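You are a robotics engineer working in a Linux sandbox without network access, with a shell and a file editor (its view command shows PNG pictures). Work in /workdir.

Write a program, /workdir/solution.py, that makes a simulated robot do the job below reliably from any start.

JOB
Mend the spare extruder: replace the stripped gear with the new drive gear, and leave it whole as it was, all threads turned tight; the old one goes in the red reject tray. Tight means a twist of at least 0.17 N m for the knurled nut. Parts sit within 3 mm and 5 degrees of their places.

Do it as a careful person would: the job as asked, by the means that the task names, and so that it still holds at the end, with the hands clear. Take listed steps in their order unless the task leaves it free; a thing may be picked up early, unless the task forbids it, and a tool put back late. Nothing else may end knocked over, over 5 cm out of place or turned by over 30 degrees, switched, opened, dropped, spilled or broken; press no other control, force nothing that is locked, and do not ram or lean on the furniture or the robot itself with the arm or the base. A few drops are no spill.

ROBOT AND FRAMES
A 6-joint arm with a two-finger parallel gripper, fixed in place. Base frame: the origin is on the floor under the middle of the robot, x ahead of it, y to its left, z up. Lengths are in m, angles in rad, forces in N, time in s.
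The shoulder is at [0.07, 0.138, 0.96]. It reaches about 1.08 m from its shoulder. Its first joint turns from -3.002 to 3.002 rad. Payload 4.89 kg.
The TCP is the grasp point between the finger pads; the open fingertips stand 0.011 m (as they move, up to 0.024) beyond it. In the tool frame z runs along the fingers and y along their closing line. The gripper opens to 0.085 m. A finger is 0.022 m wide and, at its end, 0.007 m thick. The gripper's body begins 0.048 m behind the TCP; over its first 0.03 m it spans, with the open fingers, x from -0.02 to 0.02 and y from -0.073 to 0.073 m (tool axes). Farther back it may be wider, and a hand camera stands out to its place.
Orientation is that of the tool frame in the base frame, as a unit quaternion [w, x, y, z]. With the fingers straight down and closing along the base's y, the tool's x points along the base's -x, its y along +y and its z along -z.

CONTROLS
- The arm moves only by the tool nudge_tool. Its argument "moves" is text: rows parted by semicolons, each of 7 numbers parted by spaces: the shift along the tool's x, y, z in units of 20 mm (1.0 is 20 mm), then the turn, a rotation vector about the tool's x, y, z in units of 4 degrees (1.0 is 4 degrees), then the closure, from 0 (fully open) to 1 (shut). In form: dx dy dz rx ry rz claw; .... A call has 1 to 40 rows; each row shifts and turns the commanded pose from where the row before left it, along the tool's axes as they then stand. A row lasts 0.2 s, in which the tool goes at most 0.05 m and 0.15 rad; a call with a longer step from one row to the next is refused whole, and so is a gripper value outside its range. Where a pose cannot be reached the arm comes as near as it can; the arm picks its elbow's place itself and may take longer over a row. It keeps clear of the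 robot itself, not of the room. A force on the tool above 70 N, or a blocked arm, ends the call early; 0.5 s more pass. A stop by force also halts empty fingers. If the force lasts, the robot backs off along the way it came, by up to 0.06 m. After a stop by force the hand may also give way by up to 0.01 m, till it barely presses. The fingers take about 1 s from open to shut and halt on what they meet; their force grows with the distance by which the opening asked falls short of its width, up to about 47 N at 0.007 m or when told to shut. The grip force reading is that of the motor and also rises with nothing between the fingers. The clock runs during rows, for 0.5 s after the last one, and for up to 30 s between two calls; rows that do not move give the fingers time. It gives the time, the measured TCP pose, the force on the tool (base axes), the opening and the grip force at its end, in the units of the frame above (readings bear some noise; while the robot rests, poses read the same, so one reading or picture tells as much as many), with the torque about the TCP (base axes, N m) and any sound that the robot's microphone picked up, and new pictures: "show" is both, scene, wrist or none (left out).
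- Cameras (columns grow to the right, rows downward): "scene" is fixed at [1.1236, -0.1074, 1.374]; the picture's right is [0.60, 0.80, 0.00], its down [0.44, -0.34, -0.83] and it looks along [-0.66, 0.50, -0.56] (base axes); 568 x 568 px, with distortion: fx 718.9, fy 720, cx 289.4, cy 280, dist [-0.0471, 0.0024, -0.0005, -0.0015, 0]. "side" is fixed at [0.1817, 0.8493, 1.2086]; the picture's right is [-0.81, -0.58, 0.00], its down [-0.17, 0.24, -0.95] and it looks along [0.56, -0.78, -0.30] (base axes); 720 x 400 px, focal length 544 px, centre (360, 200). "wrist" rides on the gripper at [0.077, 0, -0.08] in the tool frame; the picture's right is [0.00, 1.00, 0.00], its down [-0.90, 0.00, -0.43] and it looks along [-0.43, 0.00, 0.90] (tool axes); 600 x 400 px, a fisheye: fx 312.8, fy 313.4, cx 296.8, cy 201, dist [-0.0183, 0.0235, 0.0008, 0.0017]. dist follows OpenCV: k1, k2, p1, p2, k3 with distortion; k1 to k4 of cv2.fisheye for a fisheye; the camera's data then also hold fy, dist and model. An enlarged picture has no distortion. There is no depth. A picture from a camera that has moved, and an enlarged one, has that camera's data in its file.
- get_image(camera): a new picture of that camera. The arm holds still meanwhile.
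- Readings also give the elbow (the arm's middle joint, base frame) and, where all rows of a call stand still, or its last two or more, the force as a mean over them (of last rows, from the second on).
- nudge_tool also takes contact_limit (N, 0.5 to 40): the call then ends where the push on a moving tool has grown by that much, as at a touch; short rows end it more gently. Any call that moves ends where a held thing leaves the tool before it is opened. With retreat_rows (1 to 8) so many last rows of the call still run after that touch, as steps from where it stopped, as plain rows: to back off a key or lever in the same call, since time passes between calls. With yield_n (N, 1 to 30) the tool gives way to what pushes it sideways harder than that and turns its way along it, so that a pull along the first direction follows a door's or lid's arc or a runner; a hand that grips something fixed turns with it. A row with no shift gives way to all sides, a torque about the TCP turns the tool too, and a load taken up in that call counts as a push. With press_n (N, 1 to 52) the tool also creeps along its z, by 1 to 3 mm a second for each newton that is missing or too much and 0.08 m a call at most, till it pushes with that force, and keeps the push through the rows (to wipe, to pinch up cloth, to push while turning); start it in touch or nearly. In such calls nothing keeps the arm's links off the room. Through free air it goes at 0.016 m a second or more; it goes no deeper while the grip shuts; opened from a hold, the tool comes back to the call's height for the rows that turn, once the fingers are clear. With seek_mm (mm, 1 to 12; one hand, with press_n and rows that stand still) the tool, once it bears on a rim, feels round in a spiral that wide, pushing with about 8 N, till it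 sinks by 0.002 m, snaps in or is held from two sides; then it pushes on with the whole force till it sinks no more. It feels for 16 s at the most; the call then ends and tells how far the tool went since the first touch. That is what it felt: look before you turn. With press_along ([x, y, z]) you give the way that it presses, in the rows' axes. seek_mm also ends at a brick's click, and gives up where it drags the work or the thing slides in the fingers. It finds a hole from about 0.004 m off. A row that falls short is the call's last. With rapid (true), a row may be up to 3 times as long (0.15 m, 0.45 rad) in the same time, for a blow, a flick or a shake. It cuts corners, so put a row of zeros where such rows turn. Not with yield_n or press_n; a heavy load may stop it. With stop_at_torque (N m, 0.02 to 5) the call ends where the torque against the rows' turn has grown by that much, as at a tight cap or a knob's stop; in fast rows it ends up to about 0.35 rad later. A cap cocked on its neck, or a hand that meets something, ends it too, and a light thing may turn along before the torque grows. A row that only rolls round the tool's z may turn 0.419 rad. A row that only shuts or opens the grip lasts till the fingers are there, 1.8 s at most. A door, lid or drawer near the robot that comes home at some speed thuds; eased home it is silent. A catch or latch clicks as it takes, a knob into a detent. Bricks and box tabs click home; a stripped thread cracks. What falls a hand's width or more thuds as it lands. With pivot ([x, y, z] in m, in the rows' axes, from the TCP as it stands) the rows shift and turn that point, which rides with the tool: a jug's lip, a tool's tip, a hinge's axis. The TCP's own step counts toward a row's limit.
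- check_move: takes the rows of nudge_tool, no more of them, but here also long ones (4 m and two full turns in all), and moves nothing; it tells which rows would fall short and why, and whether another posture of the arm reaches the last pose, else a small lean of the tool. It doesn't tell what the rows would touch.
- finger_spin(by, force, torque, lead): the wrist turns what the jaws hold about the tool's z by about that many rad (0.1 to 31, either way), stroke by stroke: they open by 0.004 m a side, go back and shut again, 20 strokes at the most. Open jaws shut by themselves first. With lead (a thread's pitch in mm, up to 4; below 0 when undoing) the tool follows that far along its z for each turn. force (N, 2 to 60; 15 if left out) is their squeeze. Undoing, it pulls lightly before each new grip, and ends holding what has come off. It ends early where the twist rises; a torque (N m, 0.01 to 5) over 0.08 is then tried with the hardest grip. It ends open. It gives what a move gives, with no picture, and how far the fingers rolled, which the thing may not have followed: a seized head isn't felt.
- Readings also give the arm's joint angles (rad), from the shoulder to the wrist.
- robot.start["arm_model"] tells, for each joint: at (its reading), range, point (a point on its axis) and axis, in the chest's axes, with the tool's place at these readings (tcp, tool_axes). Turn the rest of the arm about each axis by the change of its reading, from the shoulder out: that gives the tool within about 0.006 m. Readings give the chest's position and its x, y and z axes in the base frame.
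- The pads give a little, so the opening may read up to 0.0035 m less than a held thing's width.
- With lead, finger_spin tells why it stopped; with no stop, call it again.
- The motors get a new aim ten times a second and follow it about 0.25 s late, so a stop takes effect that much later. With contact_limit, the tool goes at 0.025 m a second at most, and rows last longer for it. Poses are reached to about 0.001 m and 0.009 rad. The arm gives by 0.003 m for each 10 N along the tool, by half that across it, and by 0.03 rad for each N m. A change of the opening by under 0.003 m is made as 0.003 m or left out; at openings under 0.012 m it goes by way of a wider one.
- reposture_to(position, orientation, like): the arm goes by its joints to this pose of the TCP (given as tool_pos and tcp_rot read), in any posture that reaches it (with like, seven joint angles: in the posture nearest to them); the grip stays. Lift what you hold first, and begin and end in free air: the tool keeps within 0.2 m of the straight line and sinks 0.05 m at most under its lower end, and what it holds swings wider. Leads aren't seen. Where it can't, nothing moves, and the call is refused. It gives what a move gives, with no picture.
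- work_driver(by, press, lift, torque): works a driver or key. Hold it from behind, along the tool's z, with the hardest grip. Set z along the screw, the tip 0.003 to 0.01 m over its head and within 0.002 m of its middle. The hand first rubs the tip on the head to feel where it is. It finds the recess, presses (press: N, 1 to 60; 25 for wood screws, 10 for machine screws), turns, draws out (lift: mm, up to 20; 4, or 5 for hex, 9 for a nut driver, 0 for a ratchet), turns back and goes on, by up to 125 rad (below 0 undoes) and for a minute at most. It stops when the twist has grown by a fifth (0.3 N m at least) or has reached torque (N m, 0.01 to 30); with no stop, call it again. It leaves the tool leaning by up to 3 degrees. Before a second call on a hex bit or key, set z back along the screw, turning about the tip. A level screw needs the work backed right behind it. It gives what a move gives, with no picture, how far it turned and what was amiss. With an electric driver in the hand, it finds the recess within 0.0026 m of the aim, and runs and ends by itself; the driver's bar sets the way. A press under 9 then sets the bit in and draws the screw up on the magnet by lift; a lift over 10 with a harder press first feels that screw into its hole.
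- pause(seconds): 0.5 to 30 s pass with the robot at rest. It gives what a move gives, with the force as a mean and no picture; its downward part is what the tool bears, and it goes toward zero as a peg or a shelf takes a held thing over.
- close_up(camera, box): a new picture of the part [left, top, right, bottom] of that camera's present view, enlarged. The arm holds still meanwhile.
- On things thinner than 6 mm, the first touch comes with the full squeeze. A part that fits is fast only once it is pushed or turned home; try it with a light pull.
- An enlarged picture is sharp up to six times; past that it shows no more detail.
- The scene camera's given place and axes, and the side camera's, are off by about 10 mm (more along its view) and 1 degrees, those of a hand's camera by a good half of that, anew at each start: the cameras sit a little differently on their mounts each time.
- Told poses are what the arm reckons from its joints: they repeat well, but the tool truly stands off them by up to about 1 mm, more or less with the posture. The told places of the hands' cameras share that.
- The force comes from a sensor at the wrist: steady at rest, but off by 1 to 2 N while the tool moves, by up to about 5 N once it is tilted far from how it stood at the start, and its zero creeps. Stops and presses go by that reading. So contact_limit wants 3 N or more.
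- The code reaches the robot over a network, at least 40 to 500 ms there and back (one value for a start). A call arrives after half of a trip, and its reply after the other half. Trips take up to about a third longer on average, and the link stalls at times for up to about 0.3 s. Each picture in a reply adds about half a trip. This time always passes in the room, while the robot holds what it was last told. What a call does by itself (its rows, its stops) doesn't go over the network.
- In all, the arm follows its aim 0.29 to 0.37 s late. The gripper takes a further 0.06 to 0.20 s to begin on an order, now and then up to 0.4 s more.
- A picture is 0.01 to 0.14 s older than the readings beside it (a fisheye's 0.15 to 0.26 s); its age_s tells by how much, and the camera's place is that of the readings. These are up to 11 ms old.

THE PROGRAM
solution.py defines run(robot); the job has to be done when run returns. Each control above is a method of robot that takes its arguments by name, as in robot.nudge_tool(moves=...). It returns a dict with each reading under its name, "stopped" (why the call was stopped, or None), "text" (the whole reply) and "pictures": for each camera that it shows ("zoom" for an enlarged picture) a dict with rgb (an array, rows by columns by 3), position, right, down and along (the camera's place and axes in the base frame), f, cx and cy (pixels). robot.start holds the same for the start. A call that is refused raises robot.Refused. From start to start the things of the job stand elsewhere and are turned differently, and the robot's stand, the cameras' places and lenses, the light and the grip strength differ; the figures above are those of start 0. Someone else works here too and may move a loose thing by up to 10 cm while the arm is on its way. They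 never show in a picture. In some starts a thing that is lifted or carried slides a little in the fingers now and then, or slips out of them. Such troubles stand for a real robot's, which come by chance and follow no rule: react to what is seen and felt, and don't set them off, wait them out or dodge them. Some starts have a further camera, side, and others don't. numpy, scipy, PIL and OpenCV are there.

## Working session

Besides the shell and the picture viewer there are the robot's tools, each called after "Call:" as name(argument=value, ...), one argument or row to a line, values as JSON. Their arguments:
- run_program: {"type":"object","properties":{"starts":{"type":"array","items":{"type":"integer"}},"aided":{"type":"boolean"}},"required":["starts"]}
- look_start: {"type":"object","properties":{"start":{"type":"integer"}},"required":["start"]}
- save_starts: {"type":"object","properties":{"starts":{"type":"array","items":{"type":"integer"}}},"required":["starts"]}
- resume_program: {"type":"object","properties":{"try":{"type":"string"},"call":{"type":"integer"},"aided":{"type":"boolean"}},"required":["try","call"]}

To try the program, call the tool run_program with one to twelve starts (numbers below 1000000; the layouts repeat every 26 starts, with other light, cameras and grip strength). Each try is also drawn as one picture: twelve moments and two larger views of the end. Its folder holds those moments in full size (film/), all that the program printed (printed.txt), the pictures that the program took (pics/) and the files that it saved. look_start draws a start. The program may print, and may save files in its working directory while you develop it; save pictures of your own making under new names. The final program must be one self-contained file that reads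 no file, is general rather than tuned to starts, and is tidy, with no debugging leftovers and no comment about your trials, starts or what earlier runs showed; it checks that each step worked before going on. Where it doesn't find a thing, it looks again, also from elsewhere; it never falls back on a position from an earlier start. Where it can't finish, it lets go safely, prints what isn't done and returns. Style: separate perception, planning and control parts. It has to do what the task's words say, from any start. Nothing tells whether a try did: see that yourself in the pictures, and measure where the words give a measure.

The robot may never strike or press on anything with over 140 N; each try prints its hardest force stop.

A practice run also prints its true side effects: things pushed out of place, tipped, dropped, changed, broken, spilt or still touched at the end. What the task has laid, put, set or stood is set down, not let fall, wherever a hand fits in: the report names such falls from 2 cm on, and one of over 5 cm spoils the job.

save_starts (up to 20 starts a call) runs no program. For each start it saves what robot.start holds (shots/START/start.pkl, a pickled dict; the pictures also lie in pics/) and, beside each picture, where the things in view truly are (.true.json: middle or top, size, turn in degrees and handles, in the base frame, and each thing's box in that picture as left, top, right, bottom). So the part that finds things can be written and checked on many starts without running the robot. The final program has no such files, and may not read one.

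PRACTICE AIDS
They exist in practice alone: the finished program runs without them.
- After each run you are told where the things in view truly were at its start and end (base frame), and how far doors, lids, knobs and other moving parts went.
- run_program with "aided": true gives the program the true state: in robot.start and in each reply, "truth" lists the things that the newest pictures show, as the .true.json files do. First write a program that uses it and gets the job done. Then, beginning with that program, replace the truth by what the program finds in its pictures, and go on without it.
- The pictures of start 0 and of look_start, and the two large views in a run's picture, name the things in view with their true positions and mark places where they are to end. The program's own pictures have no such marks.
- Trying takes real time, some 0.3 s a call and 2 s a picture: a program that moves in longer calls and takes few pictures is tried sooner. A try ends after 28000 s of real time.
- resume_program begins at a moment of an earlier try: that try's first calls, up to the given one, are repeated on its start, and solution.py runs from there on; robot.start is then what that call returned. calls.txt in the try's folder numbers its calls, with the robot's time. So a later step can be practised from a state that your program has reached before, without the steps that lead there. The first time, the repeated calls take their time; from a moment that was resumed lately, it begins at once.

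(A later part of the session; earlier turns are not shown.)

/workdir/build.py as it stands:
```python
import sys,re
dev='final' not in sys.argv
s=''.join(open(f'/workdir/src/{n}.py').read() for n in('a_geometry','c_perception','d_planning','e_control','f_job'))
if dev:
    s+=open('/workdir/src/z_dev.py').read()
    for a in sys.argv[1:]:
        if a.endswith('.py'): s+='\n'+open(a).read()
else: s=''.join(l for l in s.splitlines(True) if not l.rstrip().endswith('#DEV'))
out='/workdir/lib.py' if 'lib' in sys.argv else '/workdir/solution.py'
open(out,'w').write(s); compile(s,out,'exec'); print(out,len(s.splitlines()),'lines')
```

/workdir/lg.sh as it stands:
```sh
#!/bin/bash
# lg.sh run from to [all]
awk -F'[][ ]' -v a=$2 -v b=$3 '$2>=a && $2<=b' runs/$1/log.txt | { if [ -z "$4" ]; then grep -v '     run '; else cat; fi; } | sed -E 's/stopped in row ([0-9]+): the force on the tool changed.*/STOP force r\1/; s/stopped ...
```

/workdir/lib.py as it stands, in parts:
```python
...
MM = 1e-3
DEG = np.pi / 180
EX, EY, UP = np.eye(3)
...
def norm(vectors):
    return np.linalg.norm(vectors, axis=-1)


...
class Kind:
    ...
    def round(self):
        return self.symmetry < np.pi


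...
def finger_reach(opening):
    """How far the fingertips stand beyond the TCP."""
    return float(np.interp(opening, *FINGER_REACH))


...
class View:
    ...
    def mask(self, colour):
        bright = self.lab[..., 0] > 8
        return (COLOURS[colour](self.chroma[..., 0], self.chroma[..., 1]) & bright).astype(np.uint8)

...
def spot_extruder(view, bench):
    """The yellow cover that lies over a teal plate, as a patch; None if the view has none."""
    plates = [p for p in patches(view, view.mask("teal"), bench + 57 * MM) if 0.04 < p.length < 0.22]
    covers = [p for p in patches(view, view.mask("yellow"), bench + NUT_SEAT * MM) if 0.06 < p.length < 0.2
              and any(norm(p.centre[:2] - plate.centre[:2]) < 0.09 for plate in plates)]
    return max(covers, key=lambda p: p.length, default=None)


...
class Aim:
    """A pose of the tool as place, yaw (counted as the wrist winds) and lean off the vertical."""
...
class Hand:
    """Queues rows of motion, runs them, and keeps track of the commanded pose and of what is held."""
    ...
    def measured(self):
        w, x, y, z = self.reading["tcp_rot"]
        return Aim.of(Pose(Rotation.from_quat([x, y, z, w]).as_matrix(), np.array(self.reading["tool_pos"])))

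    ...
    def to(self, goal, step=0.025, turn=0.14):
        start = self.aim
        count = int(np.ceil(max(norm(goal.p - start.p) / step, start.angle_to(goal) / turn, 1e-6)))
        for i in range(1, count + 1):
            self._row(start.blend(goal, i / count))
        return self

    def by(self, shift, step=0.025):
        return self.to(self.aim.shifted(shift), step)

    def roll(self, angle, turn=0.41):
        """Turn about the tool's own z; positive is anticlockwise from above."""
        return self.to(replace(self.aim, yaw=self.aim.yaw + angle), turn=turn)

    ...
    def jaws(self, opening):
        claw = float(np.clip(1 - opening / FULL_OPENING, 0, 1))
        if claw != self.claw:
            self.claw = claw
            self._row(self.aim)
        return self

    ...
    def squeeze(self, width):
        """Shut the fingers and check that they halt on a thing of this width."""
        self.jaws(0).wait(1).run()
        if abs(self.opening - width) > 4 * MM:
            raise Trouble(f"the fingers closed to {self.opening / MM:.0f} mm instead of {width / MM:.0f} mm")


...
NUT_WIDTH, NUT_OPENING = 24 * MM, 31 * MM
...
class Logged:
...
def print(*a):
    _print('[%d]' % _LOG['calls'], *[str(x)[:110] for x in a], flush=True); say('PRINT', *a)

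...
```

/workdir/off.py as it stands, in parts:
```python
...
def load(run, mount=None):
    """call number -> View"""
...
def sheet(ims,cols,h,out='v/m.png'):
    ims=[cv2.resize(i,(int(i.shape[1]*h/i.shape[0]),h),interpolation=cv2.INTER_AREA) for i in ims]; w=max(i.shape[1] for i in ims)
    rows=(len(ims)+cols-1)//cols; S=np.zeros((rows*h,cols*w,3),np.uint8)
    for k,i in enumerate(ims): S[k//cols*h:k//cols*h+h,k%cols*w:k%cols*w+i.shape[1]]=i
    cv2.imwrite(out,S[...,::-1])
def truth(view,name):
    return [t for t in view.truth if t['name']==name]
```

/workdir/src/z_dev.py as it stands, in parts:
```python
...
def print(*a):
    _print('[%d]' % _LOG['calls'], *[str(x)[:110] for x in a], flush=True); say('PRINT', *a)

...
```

```bash
cd /workdir; cat > t8.py <<'E'
from off import *
ims=[]
for s in (13,14,24):
    run=f'runs/024_start{s}'; V=load(run)
    print(s, V.calls[:12])
    for c in V.calls[:6]:
        v=V[c]; p=spot_extruder(v,0.82)
        tr=truth(v,'gear cover')
        print(c, None if p is None else (np.round(p.centre,3), round(p.yaw/DEG), round(p.length,3), round(p.width,3)), tr and tr[0].get('centre'))
        im=v.rgb.copy(); im[v.mask('yellow')>0]=(255,0,255); im[v.mask('teal')>0]=(0,255,0)
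        if s!=24: ims.append(im)
sheet(ims,4,260)
E
python3 build.py lib; python3 t8.py
```

```text
/workdir/lib.py 1936 lines
13 [3, 6, 9, 12, 15, 18, 21, 24, 26, 29, 34, 37]
3 (array([0.795, 0.152, 0.909]), 133, 0.139, 0.033) [0.798, 0.162, 0.91]
6 None [0.798, 0.162, 0.91]
9 (array([0.636, 0.575, 0.909]), 16, 0.068, 0.011) [0.798, 0.162, 0.91]
12 (array([0.792, 0.159, 0.909]), 131, 0.14, 0.033) [0.798, 0.162, 0.91]
15 (array([0.795, 0.169, 0.909]), 132, 0.121, 0.026) [0.798, 0.162, 0.91]
18 (array([0.802, 0.163, 0.909]), 132, 0.099, 0.024) [0.798, 0.162, 0.91]
14 [3, 6, 8, 11, 13, 16, 19, 21, 24, 27, 32, 34]
3 (array([0.869, 0.144, 0.909]), 159, 0.145, 0.037) [0.87, 0.15, 0.91]
6 (array([0.7  , 0.523, 0.909]), 18, 0.067, 0.017) [0.87, 0.15, 0.91]
8 (array([0.68 , 0.554, 0.909]), 17, 0.072, 0.013) [0.87, 0.15, 0.91]
11 (array([0.865, 0.153, 0.909]), 159, 0.145, 0.034) [0.87, 0.15, 0.91]
13 (array([0.867, 0.161, 0.909]), 158, 0.132, 0.028) [0.87, 0.15, 0.91]
16 (array([0.867, 0.16 , 0.909]), 157, 0.134, 0.03) [0.87, 0.15, 0.91]
24 [3, 6, 9, 11, 13, 15, 18, 21, 23, 26, 35, 37]
3 (array([0.913, 0.214, 0.909]), 171, 0.154, 0.041) [0.914, 0.208, 0.91]
6 (array([0.924, 0.198, 0.909]), 170, 0.116, 0.031) [0.914, 0.208, 0.91]
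9 (array([0.932, 0.203, 0.909]), 169, 0.12, 0.031) [0.914, 0.208, 0.91]
11 (array([0.913, 0.22 , 0.909]), 171, 0.155, 0.036) [0.914, 0.208, 0.91]
13 (array([0.919, 0.219, 0.909]), 169, 0.152, 0.031) [0.914, 0.208, 0.91]
15 (array([0.924, 0.206, 0.909]), 169, 0.153, 0.034) [0.914, 0.208, 0.91]
```

View /workdir/v/m.png

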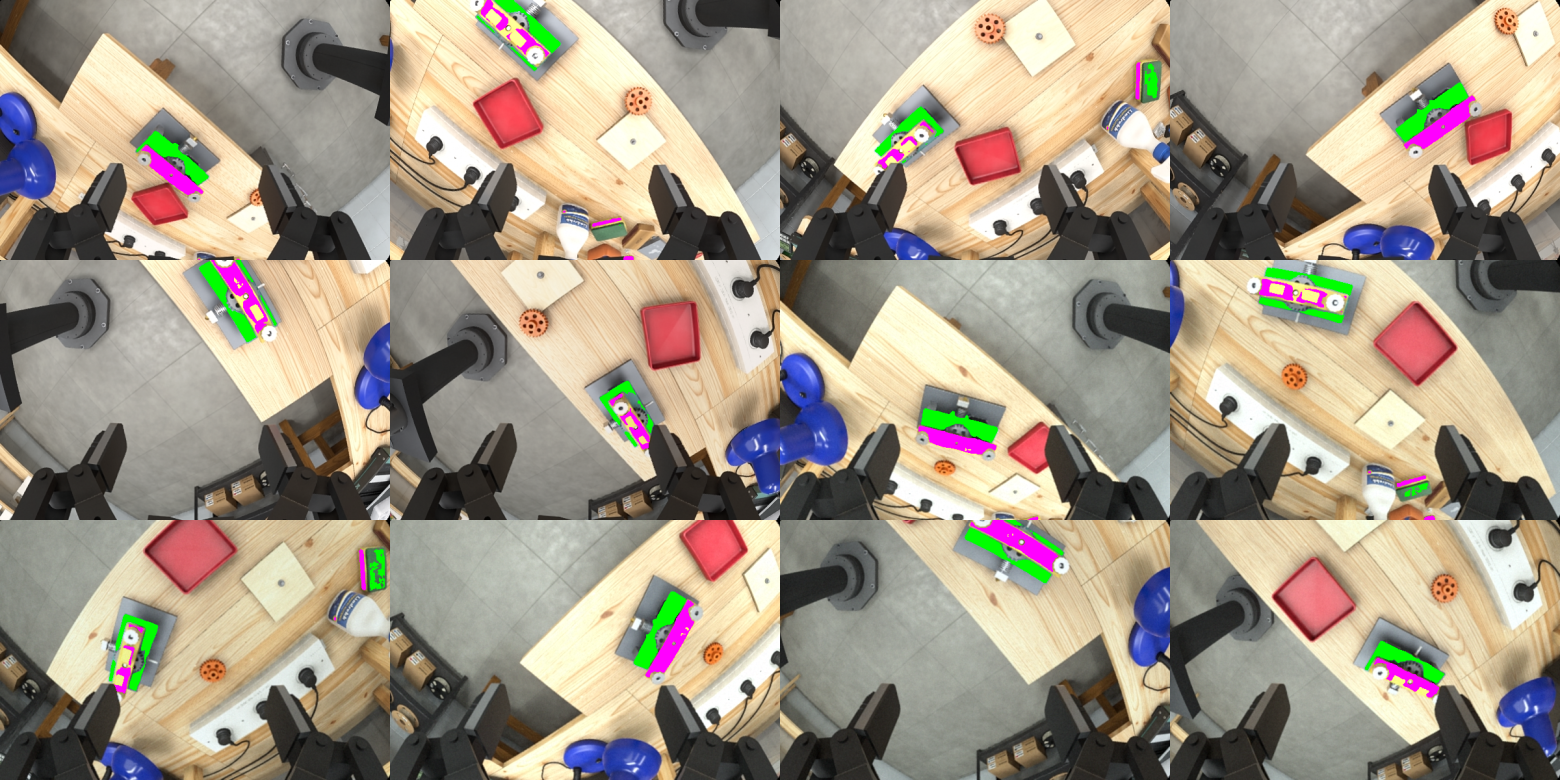

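```bash
cd /workdir; ./lg.sh 024_start21 195 246 | cut -c1-170; ./lg.sh 024_start21 222 236 all | cut -c1-150; ./lg.sh 024_start24 0 60 | cut -c1-200
```

```text
[195 443.2] confirm extruder [ 0.3 -0.3 0. ] 0.71 true-seen [-1.8 -3.2 1.1] tilt 0 yaw -52.0
[196 443.2] in hand: firm [-2.02 -0.27 0. ] 0.62 slid [-0.78 -0.2 -1.34] tip -1.1 0.64 
[196 443.2] hold first nut 0.64 true-seen [ 1.5 -2.7 2.6] tilt 0 yaw 4.0
[199 450.6] nut met the stud at 6.4 
[224 560.6] met the cover after 12 
[229 570.8] twists [0.09, 0.23, 0.26, 0.19] 47.0 
[236 580.4] roll 0 tilt 3 0.67 105 
[236 580.4] roll 180 tilt 177 0.49 75 
[236 580.4] find first nut [0.7 0.324 0.915] [0.6995 0.3243 0.9082] tilt 3.0 0.67 true-seen [ 0.7 -1.1 0.8] tilt 0 yaw -44.0
[236 580.4] offset [-0.1 -0. 0.4] 3.0 
[240 586.8] confirm first nut [-0. -0.3 0. ] 0.73 true-seen [ 0.8 -0.9 0.8] tilt 0 yaw -44.0
[222 554.3] run 14 {'st': 0.08} 554.3 [0.6992, 0.3238, 0.9378] e [ 0.1 -0.2 -0. ] yaw -51.5 F [2.0, -0.6, 0.8] Tz 0.04 w 0.024 46.4 
[223 559.0] run 13 559.0 [0.699, 0.324, 0.9384] e [-0. -0. 0.1] yaw 128.6 F [-1.6, 0.5, 1.1] Tz 0.02 w 0.024 47.0 
[224 560.6] run 14 {'st': 0.08} 560.6 [0.699, 0.324, 0.9383] e [-0. -0. 0.5] yaw 100.3 F [0.0, 0.7, 0.6] Tz -0.06 w 0.024 46.8 STOP torque r5
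[224 560.6] met the cover after 12 
[225 564.5] run 10 564.5 [0.699, 0.3239, 0.9351] e [-0. -0.1 -0.2] yaw -16.9 F [-0.7, 1.0, 0.3] Tz 0.01 w 0.0237 47.2 
[226 566.1] run 4 566.1 [0.699, 0.3239, 0.9351] e [-0. -0.1 -0.2] yaw -24.3 F [-1.9, -0.8, 1.7] Tz 0.09 w 0.024 46.5 
[227 567.7] run 4 567.7 [0.699, 0.3239, 0.9351] e [-0. -0.1 -0.2] yaw -32.3 F [-0.2, -0.9, 0.4] Tz 0.23 w 0.024 46.8 
[228 569.2] run 4 569.2 [0.699, 0.3239, 0.935] e [-0. -0.1 -0.3] yaw -40.0 F [-1.4, 0.2, 1.8] Tz 0.26 w 0.024 47.2 
[229 570.8] run 4 570.8 [0.6989, 0.324, 0.935] e [-0.1 -0. -0.3] yaw -48.4 F [-0.7, 0.7, 0.5] Tz 0.19 w 0.024 47.0 
[229 570.8] twists [0.09, 0.23, 0.26, 0.19] 47.0 
[230 572.8] run 5 572.8 [0.6989, 0.3241, 0.9658] e [-0.1 0.1 0.5] yaw -48.5 F [-0.6, 1.3, 0.1] Tz 0.0 w 0.0307 0.1 
[231 574.5] run 1 574.5 [0.699, 0.3242, 0.9657] e [-0. 0.2 0.4] yaw -48.5 F [-0.5, 0.9, 0.3] Tz 0.0 w 0.0851 0.1 
[232 575.9] run 3 575.9 [0.6998, 0.3245, 0.9696] e [ 0.1 0.2 -0.6] yaw -49.0 F [0.0, 0.3, 0.1] Tz 0.01 w 0.0851 0.1 
[234 579.0] run 10 579.0 [0.6998, 0.3237, 0.9706] e [ 0.1 -0.6 0.4] yaw -108.8 F [-1.2, 0.5, -0.2] Tz 0.0 w 0.0851 0.2 
[235 580.4] run 3 580.4 [0.6993, 0.3246, 0.9705] e [-0.4 0.3 0.3] yaw -108.8 F [-0.8, 0.5, -0.1] Tz 0.02 w 0.0851 0.0 
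[236 580.4] roll 0 tilt 3 0.67 105 
[236 580.4] roll 180 tilt 177 0.49 75 
[236 580.4] find first nut [0.7 0.324 0.915] [0.6995 0.3243 0.9082] tilt 3.0 0.67 true-seen [ 0.7 -1.1 0.8] tilt 0 yaw -44.0
[236 580.4] offset [-0.1 -0. 0.4] 3.0 
[0 0.0] == find the extruder 
[15 22.0] board contrast 0.189 
[26 40.7] calibrated [0.9107 0.2063 0.8391] -10.53 [ 0.15 -0.65 0.18] [-0.27 7.97 3.81] [0.68, 0.7, 0.68, 0.69] 
[31 55.5] touched -19.50 [0.911 0.206 0.8196] -12.15 [ 0.87 -1.89 1.61] [ 1.36 4.98 22.29] 
[31 55.5] == find the reject tray 
[37 66.4] roll 0 tilt 1 0.48 120 
[37 66.4] find reject tray [0.676 0.292 0.831] [0.6765 0.2885 0.822 ] tilt 1.4 0.48 true-seen [-1.7 -1.8 -1.8] tilt 0 yaw -45.0
[37 66.4] == find the new drive gear 
[42 73.7] roll 0 tilt 4 0.18 3 
[42 73.7] roll 180 tilt 175 0.18 -18 
[42 73.7] roll 18 tilt 1 0.03 33 
[42 73.7] roll 150 tilt 179 0.05 13 
[42 73.7] roll 90 tilt 89 0.00 -46 
[42 73.7] roll 40 tilt 42 0.00 -16 
[42 73.7] find new drive gear [0.88 0.398 0.83 ] [0.8733 0.4083 0.8214] tilt 0.9 0.03 true-seen [-4.5 1.7 -1.7] tilt 0 yaw -107.0
[48 94.5] roll 0 tilt 6 0.07 -70 
[48 94.5] roll 180 tilt 175 0.08 -58 
[48 94.5] roll 18 tilt 15 0.09 -59 
[48 94.5] roll 150 tilt 146 0.01 -68 
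[48 94.5] roll 90 tilt 98 0.07 -25 
[48 94.5] roll 40 tilt 45 0.04 -42 
[48 94.5] find new drive gear [0.753 0.742 0.83 ] [0.7651 0.7345 0.8493] tilt 97.8 0.07 true-seen [ 110.4 -332.4 -17.9] tilt 0 yaw -107.0
[59 117.2] roll 0 tilt 4 0.22 5 
[59 117.2] roll 180 tilt 176 0.18 -21 
[59 117.2] roll 18 tilt 7 0.09 -4 
[59 117.2] roll 150 tilt 179 0.05 12 
[59 117.2] roll 90 tilt 84 0.00 -40 
[59 117.2] roll 40 tilt 40 0.15 -25 
[59 117.2] find new drive gear [0.877 0.402 0.83 ] [0.8735 0.4083 0.831 ] tilt 179.1 0.05 true-seen [-4.3 1.7 9.3] tilt 0 yaw -107.0
```

```bash
cd /workdir; ./lg.sh 024_start17 232 258 all | cut -c1-130 | tail -24; cat > x_blocks.py <<'E'
def run(robot):
    robot = Logged(robot)
    hand = Hand(robot); hand.claw = 1.0
    m = hand.measured
    axis = np.array([m.p[0], m.p[1], 0.9086]); yaw0 = m.yaw
    # the nut is tight here; a quarter turn back frees it
    across = yaw0 + ACROSS
    def grip(tips, yaw):
        aim = Aim(axis + UP * (tips*MM + finger_reach(NUT_WIDTH)), yaw)
        hand.jaws(NUT_OPENING).by(UP * max(axis[2] + 0.0125 + finger_reach(NUT_OPENING) - hand.aim.p[2], 0)).roll(yaw - hand.aim.yaw).to(aim, 0.01)
        hand.squeeze(NUT_WIDTH)
    for tips in (11.5, 10.5, 9, 3.3):
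        grip(tips, across + 30*DEG); T = []
        for _ in range(6):
            hand.roll(-8*DEG, 2*DEG).run(); T.append(hand.reading['torque'][2])
        print('tight', tips, round((hand.measured.p[2]-finger_reach(NUT_WIDTH)-axis[2])/MM,1), T, hand.opening)
    grip(3.3, across - 35*DEG); T = []
    for _ in range(12):
        hand.roll(5*DEG, 2*DEG).run(); T.append(hand.reading['torque'][2])
    print('loosen', T)
    grip(11, across - 90*DEG); hand.roll(180*DEG).run()
    for tips in (6.3, 8, 9.5, 11):
        grip(tips, across - 10*DEG); T = []; F = []
        s = 1
        for _ in range(14):
            hand.roll(10*DEG, 5*DEG).run(); T.append(hand.reading['torque'][2]); F.append(round(float(np.hypot(*hand.reading['ft_force'][:2])),1))
        print('free', tips, round((hand.measured.p[2]-finger_reach(NUT_WIDTH)-axis[2])/MM,1), T); print('   F', F)
        grip(11, across + 130*DEG); hand.roll(-140*DEG).run()
E
```

```text
[237 567.0] run 14 {'st': 0.08} 567.0 [0.7901, 0.1715, 0.9392] e [-0.2 -0.1 0.6] yaw -37.7 F [-0.5, 0.6, 0.4] Tz 0.03 w 0.0239 33.
[238 571.5] run 13 571.5 [0.7902, 0.1714, 0.9392] e [-0.1 -0.1 0.1] yaw 142.1 F [-0.9, -0.2, 0.4] Tz 0.04 w 0.0239 34.0 
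[239 575.1] run 14 {'st': 0.08} 575.1 [0.7905, 0.1714, 0.9386] e [ 0.2 -0.1 -0. ] yaw -37.4 F [-1.3, -0.1, 0.0] Tz 0.03 w 0.0239 3
[240 579.8] run 13 579.8 [0.7902, 0.1714, 0.9388] e [-0.1 -0. -0.3] yaw 142.4 F [-2.8, 0.4, -0.3] Tz 0.03 w 0.0239 33.5 
[241 583.4] run 14 {'st': 0.08} 583.4 [0.7903, 0.1713, 0.9383] e [-0. -0.1 -0.3] yaw -37.7 F [-0.4, 1.3, 0.1] Tz 0.01 w 0.0239 33.
[242 587.8] run 13 587.8 [0.7904, 0.1712, 0.9391] e [ 0.1 -0.2 -0. ] yaw 142.6 F [-1.1, -0.4, 0.9] Tz 0.03 w 0.0239 33.8 
[243 591.9] run 14 {'st': 0.08} 591.9 [0.7901, 0.1716, 0.9386] e [-0.2 0.2 -0. ] yaw -37.4 F [-0.1, 0.3, 0.0] Tz 0.02 w 0.0239 34.
[244 596.3] run 13 596.3 [0.7899, 0.1716, 0.9394] e [-0.4 0.2 0.3] yaw 142.3 F [-0.8, 1.2, 0.1] Tz 0.02 w 0.0239 33.9 
[245 600.3] run 14 {'st': 0.08} 600.3 [0.7902, 0.1714, 0.9389] e [-0.1 0. 0.3] yaw -37.6 F [-0.5, 0.1, 0.7] Tz 0.02 w 0.0239 33.8 
[246 604.8] run 13 604.8 [0.7903, 0.1713, 0.9393] e [ 0.1 -0.1 0.2] yaw 142.4 F [-0.7, -0.5, 0.8] Tz 0.03 w 0.0239 34.1 
[247 608.4] run 14 {'st': 0.08} 608.4 [0.7902, 0.1716, 0.9386] e [ 0. 0.2 -0. ] yaw -37.6 F [-0.7, 0.7, 0.9] Tz 0.01 w 0.0239 33.8
[248 612.8] run 13 612.8 [0.7902, 0.1716, 0.9397] e [-0. 0.2 0.6] yaw 142.6 F [-0.6, 0.1, 1.5] Tz 0.03 w 0.0239 33.6 
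[249 616.5] run 14 {'st': 0.08} 616.5 [0.7903, 0.1716, 0.9392] e [0.1 0.2 0.6] yaw -37.6 F [-0.5, 1.2, -0.2] Tz 0.06 w 0.0239 34.3
[250 620.9] run 13 620.9 [0.7905, 0.1714, 0.9391] e [ 0.3 -0.1 -0. ] yaw 142.4 F [-0.2, 1.0, 0.3] Tz 0.05 w 0.0239 33.7 
[251 622.2] run 14 {'st': 0.08} 622.2 [0.7905, 0.1714, 0.9391] e [ 0.3 -0.1 0.5] yaw 137.5 F [-1.0, 1.1, 0.6] Tz -0.09 w 0.0239 33
[251 622.2] met the cover after 12 
[252 626.2] run 11 626.2 [0.7904, 0.1715, 0.9361] e [ 0.2 -0. -0. ] yaw -2.6 F [-0.9, -0.3, 1.1] Tz -0.03 w 0.0235 34.1 
[253 627.9] run 4 627.9 [0.7905, 0.1715, 0.9361] e [ 0.3 -0. -0. ] yaw -10.0 F [-1.3, -0.8, 0.2] Tz 0.13 w 0.0235 34.1 
[254 629.5] run 4 629.5 [0.7905, 0.1715, 0.9361] e [ 0.3 -0. -0. ] yaw -17.9 F [-1.6, -0.6, 1.0] Tz 0.24 w 0.0235 33.7 
[255 631.3] run 5 631.3 [0.7905, 0.1715, 0.9361] e [ 0.3 -0. -0. ] yaw -25.9 F [-0.4, -0.1, 0.5] Tz 0.23 w 0.0239 34.1 
[256 633.0] run 4 633.0 [0.7906, 0.1715, 0.936] e [ 0.4 -0. -0.1] yaw -34.0 F [-1.2, -0.1, 0.4] Tz 0.23 w 0.0235 34.0 
[256 633.0] twists [0.13, 0.24, 0.23, 0.23] 34.0 
[257 635.0] run 5 635.0 [0.7903, 0.1713, 0.966] e [ 0.1 -0.2 -0.1] yaw -34.4 F [-0.8, 0.6, 0.0] Tz -0.02 w 0.0309 0.0 
[258 637.0] run 1 637.0 [0.7903, 0.1713, 0.966] e [ 0.1 -0.2 -0.1] yaw -34.4 F [-0.7, 0.4, -0.2] Tz -0.02 w 0.0853 0.0 
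```

```bash
cd /workdir; sed -i '1i ACROSS = -3.6*DEG' x_blocks.py; sed -i 's/\[str(x)\[:110\] for x in a\]/[str(x)[:150] for x in a]/' src/z_dev.py; python3 build.py x_blocks.py
```

```text
/workdir/solution.py 1966 lines
```

Call:
resume_program(
  try="runs/024_start17",
  call=256,
)

```text
start 17: the program crashed; ended at 638 s after 2 calls; force stops 0; side effects: none; picture: runs/025_start17/film.png
truly, at the start (base frame, m): spare extruder middle [0.835, 0.132, 0.868], turned -38.0 degrees; motor pinion middle [0.809, 0.157, 0.889], turned -20.0 degrees; new drive gear middle [0.884, 0.256, 0.83], turned 149.0 degrees; gear cover middle [0.837, 0.134, 0.91], turned -38.0 degrees; knurled nut middle [0.79, 0.171, 0.916], turned -38.0 degrees; knurled nut middle [0.885, 0.098, 0.916], turned -38.0 degrees; stripped gear middle [0.837, 0.134, 0.89], turned -38.0 degrees; red reject tray top [0.675, 0.286, 0.824], turned -45.0 degrees
truly, at the end (base frame, m): spare extruder middle [0.836, 0.132, 0.868], turned -38.0 degrees; motor pinion middle [0.809, 0.156, 0.889], turned -19.0 degrees; new drive gear middle [0.838, 0.134, 0.89], turned 155.0 degrees; gear cover middle [0.838, 0.134, 0.91], turned 142.0 degrees; knurled nut middle [0.79, 0.171, 0.916], turned -163.0 degrees; knurled nut middle [0.918, 0.005, 0.827], turned 142.0 degrees; stripped gear middle [0.676, 0.286, 0.834], turned -37.0 degrees; red reject tray top [0.675, 0.286, 0.824], turned -45.0 degrees; red reject tray middle [0.675, 0.286, 0.832], turned -45.0 degrees; parts board middle [0.774, 0.385, 0.829], turned -45.0 degrees; printer plug middle [1.038, 0.387, 0.867], turned -45.0 degrees; dryer plug middle [0.957, 0.469, 0.867], turned -45.0 degrees; alcohol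 spray bottle middle [0.799, 0.544, 0.932], turned -31.0 degrees; lamp head middle [1.205, 0.06, 0.977], turned to -0.0 degrees (shut 0.0, open 60.0)
truly, parts that move: spray bottle trigger turns from 0 (shut) to 20 (open) degrees: -0 at the start, -0 to -0 on the way, -0 at the end; lamp head turns from 0 (shut) to 60 (open) degrees: -0 at the start, -0 to -0 on the way, -0 at the end
Traceback (most recent call last):
  File "solution.py", line 1953, in run
    hand.roll(-8*DEG, 2*DEG).run(); T.append(hand.reading['torque'][2])
    ~~~~~~~~~~~~~~~~~~~~~~~~~~~~^^
  File "solution.py", line 1235, in run
    return self._stopped(self.reading["stopped"], batch, guards)
           ~~~~~~~~~~~~~^^^^^^^^^^^^^^^^^^^^^^^^^^^^^^^^^^^^^^^^
  File "solution.py", line 1246, in _stopped
    raise Dropped(why)
<run_path>.Dropped: stopped in row 4: the held thing left the tool; the commanded pose is now the measured one
```

```bash
cd /workdir; cat runs/025_start17/log.txt | cut -c1-220; cat > x_blocks.py <<'E'
ACROSS = -3.6*DEG
def run(robot):
    robot = Logged(robot)
    hand = Hand(robot); hand.claw = 1.0
    m = hand.measured
    axis = np.array([m.p[0], m.p[1], 0.9086]); yaw0 = m.yaw
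    across = yaw0 + ACROSS
    def grip(tips, yaw):
        aim = Aim(axis + UP * (tips*MM + finger_reach(NUT_WIDTH)), yaw)
        hand.jaws(NUT_OPENING).by(UP * max(axis[2] + 0.0125 + finger_reach(NUT_OPENING) - hand.aim.p[2], 0)).roll(yaw - hand.aim.yaw).to(aim, 0.01)
        hand.squeeze(NUT_WIDTH)
    def tipz(): return round(float(hand.measured.p[2]-finger_reach(NUT_WIDTH)-axis[2])/MM,1)
    for tips in (10.5, 9.5, 8.5, 3.3):
      try:
        grip(tips, across + 30*DEG); T = []; z0 = tipz()
        for _ in range(6):
            hand.roll(-8*DEG, 2*DEG).run(); T.append(hand.reading['torque'][2])
        print('tight', tips, z0, tipz(), T, hand.opening)
      except Trouble as t: print(tips, z0, T, t)
    grip(3.3, across - 35*DEG); T = []
    for _ in range(12):
        hand.roll(5*DEG, 2*DEG).run(); T.append(hand.reading['torque'][2])
    print('loosen', T)
    grip(9, across - 90*DEG); hand.roll(180*DEG).run()
    for tips in (6.3, 8, 9.5, 10.5):
      try:
        grip(tips, across - 10*DEG); T = []; F = []; z0 = tipz()
        for _ in range(14):
            hand.roll(10*DEG, 5*DEG).run(); T.append(hand.reading['torque'][2]); F.append(round(float(np.hypot(*hand.reading['ft_force'][:2])),1))
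        print('free', tips, z0, tipz(), T); print('   F', F)
        grip(9, across + 130*DEG); hand.roll(-140*DEG).run()
      except Trouble as t: print(tips, z0, T, t)
E
python3 build.py x_blocks.py
```

```text
[1 636.6]     run 7  636.6 [0.7902, 0.1715, 0.9445] e [-0.1  0.   0.1] yaw -8.0 F [-0.5, 0.7, 0.5] Tz -0.06 w 0.0239 33.8  
[2 638.0]     run 4  638.0 [0.7901, 0.1712, 0.9467] e [-0.2 -0.3  2.3] yaw -12.6 F [-0.6, -0.2, 1.8] Tz -0.02 w 0.0 27.8 stopped in row 4: the held thing left the tool; the commanded pose is now the measured one 
/workdir/solution.py 1969 lines
```

Call:
resume_program(
  try="runs/024_start17",
  call=256,
)

```text
start 17: the program ran to its end; ended at 822 s after 111 calls; force stops 0; side effects: ex nut0 is still touched; picture: runs/026_start17/film.png
truly, at the start (base frame, m): spare extruder middle [0.835, 0.132, 0.868], turned -38.0 degrees; motor pinion middle [0.809, 0.157, 0.889], turned -20.0 degrees; new drive gear middle [0.884, 0.256, 0.83], turned 149.0 degrees; gear cover middle [0.837, 0.134, 0.91], turned -38.0 degrees; knurled nut middle [0.79, 0.171, 0.916], turned -38.0 degrees; knurled nut middle [0.885, 0.098, 0.916], turned -38.0 degrees; stripped gear middle [0.837, 0.134, 0.89], turned -38.0 degrees; red reject tray top [0.675, 0.286, 0.824], turned -45.0 degrees
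truly, at the end (base frame, m): spare extruder middle [0.835, 0.132, 0.868], turned -38.0 degrees; motor pinion middle [0.809, 0.156, 0.889], turned -19.0 degrees; new drive gear middle [0.838, 0.134, 0.89], turned 155.0 degrees; gear cover middle [0.838, 0.134, 0.91], turned 142.0 degrees; knurled nut middle [0.79, 0.171, 0.916], turned -5.0 degrees; knurled nut middle [0.918, 0.005, 0.827], turned 142.0 degrees; stripped gear middle [0.676, 0.286, 0.834], turned -37.0 degrees; red reject tray top [0.675, 0.286, 0.824], turned -45.0 degrees; red reject tray middle [0.675, 0.286, 0.832], turned -45.0 degrees; parts board middle [0.774, 0.385, 0.829], turned -45.0 degrees; printer plug middle [1.038, 0.387, 0.867], turned -45.0 degrees; dryer plug middle [0.957, 0.469, 0.867], turned -45.0 degrees; lamp plug middle [1.119, 0.306, 0.867], turned -45.0 degrees; alcohol spray bottle middle [0.799, 0.544, 0.932], turned -31.0 degrees; lamp head middle [1.205, 0.06, 0.977], turned to -0.0 degrees (shut 0.0, open 60.0)
truly, parts that move: lamp head turns from 0 (shut) to 60 (open) degrees: -0 at the start, -0 to -0 on the way, -0 at the end
[7] tight 10.5 10.6 10.5 [0.19, 0.24, 0.19, 0.24, 0.18, 0.28] 0.0239
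[14] tight 9.5 9.9 9.8 [0.29, 0.28, 0.25, 0.22, 0.2, 0.27] 0.0235
[21] tight 8.5 8.8 8.8 [0.26, 0.25, 0.3, 0.21, 0.26, 0.2] 0.0239
[28] tight 3.3 3.7 3.7 [0.24, 0.18, 0.3, 0.2, 0.21, 0.2] 0.0239
[41] loosen [-0.19, -0.16, -0.21, -0.21, -0.19, -0.21, -0.24, -0.22, -0.16, -0.17, -0.16, -0.18]
[58] free 6.3 6.0 6.5 [-0.01, -0.01, -0.01, -0.03, 0.0, -0.02, -0.01, -0.01, -0.02, -0.02, 0.0, -0.01, -0.03, -0.01]
[58]    F [1.1, 0.6, 0.6, 0.6, 1.1, 1.1, 0.8, 0.9, 1.1, 0.8, 2.5, 1.1, 0.9, 1.1]
[75] free 8 8.3 8.7 [-0.01, -0.01, -0.02, 0.0, -0.01, -0.01, -0.01, -0.02, -0.03, -0.02, -0.02, -0.01, -0.03, -0.03]
[75]    F [0.2, 1.3, 1.1, 1.0, 1.0, 0.9, 1.2, 0.9, 1.2, 1.5, 0.9, 0.8, 1.5, 0.7]
[92] free 9.5 10.6 11.0 [-0.01, -0.02, -0.01, -0.03, -0.02, -0.02, -0.01, -0.03, -0.02, -0.02, -0.02, -0.03, -0.02, -0.02]
[92]    F [1.0, 1.2, 0.8, 1.1, 0.8, 1.1, 1.5, 1.4, 1.2, 1.3, 1.1, 1.4, 1.3, 0.7]
[109] free 10.5 11.1 11.6 [-0.02, -0.02, -0.01, -0.02, -0.02, -0.02, -0.02, -0.01, -0.03, -0.02, -0.03, -0.01, -0.02, -0.03]
[109]    F [0.7, 1.2, 1.1, 0.6, 0.6, 0.9, 1.1, 0.8, 0.7, 0.8, 1.2, 1.3, 0.9, 0.9]
```

```bash
cd /workdir; cat > x_blocks.py <<'E'
def run(robot):
    robot = Logged(robot)
    hand = Hand(robot); hand.claw = 1.0
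    m = hand.measured
    axis = np.array([m.p[0], m.p[1], 0.9086]); across = m.yaw
    def grip(tips, yaw):
        aim = Aim(axis + UP * (tips*MM + finger_reach(NUT_WIDTH)), yaw)
        hand.jaws(NUT_OPENING).by(UP * max(axis[2] + 0.0125 + finger_reach(NUT_OPENING) - hand.aim.p[2], 0)).roll(yaw - hand.aim.yaw).to(aim, 0.01)
        hand.squeeze(NUT_WIDTH)
    def nut():
        t = robot.close_up(camera='wrist', box=[200, 100, 400, 300])['truth']
        t = [x for x in t if x['name'] == 'knurled nut']
        return min(t, key=lambda x: norm(np.array(x['centre']) - axis))['yaw']
    def push(a, rate):
        hand.roll(a*DEG, rate*DEG).run(); return '%.0f/%.0f/%.2f' % (hand.measured.yaw/DEG, nut(), hand.reading['torque'][2])
    grip(8.5, across - 30*DEG); print(push(0, 1), push(50, 8))
    grip(8.5, across)
    for k in range(3): print('on ', ' '.join(push(-8, 2) for _ in range(7)))
    for k in range(2): print('off', ' '.join(push(8, 2) for _ in range(7)))
    print('off fast', ' '.join(push(20, 20) for _ in range(3)))
E
python3 build.py x_blocks.py
```

```text
/workdir/solution.py 1957 lines
```

Call:
resume_program(
  try="runs/024_start17",
  call=250,
  aided=true,
)

```text
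start 17: the program ran to its end; ended at 702 s after 82 calls; force stops 0; side effects: ex nut0 is still touched; picture: runs/027_start17/film.png
truly, at the start (base frame, m): spare extruder middle [0.835, 0.132, 0.868], turned -38.0 degrees; motor pinion middle [0.809, 0.157, 0.889], turned -20.0 degrees; new drive gear middle [0.884, 0.256, 0.83], turned 149.0 degrees; gear cover middle [0.837, 0.134, 0.91], turned -38.0 degrees; knurled nut middle [0.79, 0.171, 0.916], turned -38.0 degrees; knurled nut middle [0.885, 0.098, 0.916], turned -38.0 degrees; stripped gear middle [0.837, 0.134, 0.89], turned -38.0 degrees; red reject tray top [0.675, 0.286, 0.824], turned -45.0 degrees
truly, at the end (base frame, m): spare extruder middle [0.836, 0.132, 0.868], turned -38.0 degrees; motor pinion middle [0.809, 0.156, 0.889], turned -19.0 degrees; new drive gear middle [0.838, 0.134, 0.89], turned 155.0 degrees; gear cover middle [0.838, 0.134, 0.91], turned 142.0 degrees; knurled nut middle [0.79, 0.171, 0.916], turned -16.0 degrees; knurled nut middle [0.918, 0.005, 0.827], turned 142.0 degrees; stripped gear middle [0.676, 0.286, 0.834], turned -37.0 degrees; red reject tray top [0.675, 0.286, 0.824], turned -45.0 degrees; red reject tray middle [0.675, 0.286, 0.832], turned -45.0 degrees; parts board middle [0.774, 0.385, 0.829], turned -45.0 degrees; printer plug middle [1.038, 0.387, 0.867], turned -45.0 degrees; dryer plug middle [0.957, 0.469, 0.867], turned -45.0 degrees; alcohol spray bottle middle [0.799, 0.544, 0.932], turned -31.0 degrees; spray bottle trigger middle [0.773, 0.56, 1.0], turned to -0.0 degrees (shut 0.0, open 20.0); lamp head middle [1.205, 0.06, 0.977], turned to -0.0 degrees (shut 0.0, open 60.0)
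truly, parts that move: spray bottle trigger turns from 0 (shut) to 20 (open) degrees: -0 at the start, -0 to -0 on the way, -0 at the end; lamp head turns from 0 (shut) to 60 (open) degrees: -0 at the start, -0 to -0 on the way, -0 at the end
[5] 112/-140/-0.03 163/-90/-0.01
[20] on  134/-98/0.03 127/-106/0.03 119/-114/0.03 110/-122/0.04 103/-130/0.06 95/-138/0.08 87/-146/0.12
[34] on  79/-154/0.21 71/-160/0.24 63/-161/0.25 55/-162/0.24 47/-162/0.22 39/-163/0.24 31/-163/0.23
[48] on  23/-164/0.27 15/-165/0.25 7/-165/0.23 -1/-166/0.23 -9/-166/0.23 -17/-167/0.29 -25/-167/0.26
[62] off -18/-167/-0.17 -10/-166/-0.16 -2/-164/-0.23 6/-156/-0.20 14/-148/-0.13 22/-140/-0.06 30/-132/-0.04
[76] off 38/-124/-0.02 46/-116/-0.02 54/-108/-0.01 62/-100/-0.03 70/-92/-0.01 78/-84/-0.02 86/-76/-0.02
[82] off fast 106/-56/-0.02 126/-36/-0.01 146/-16/-0.01
```

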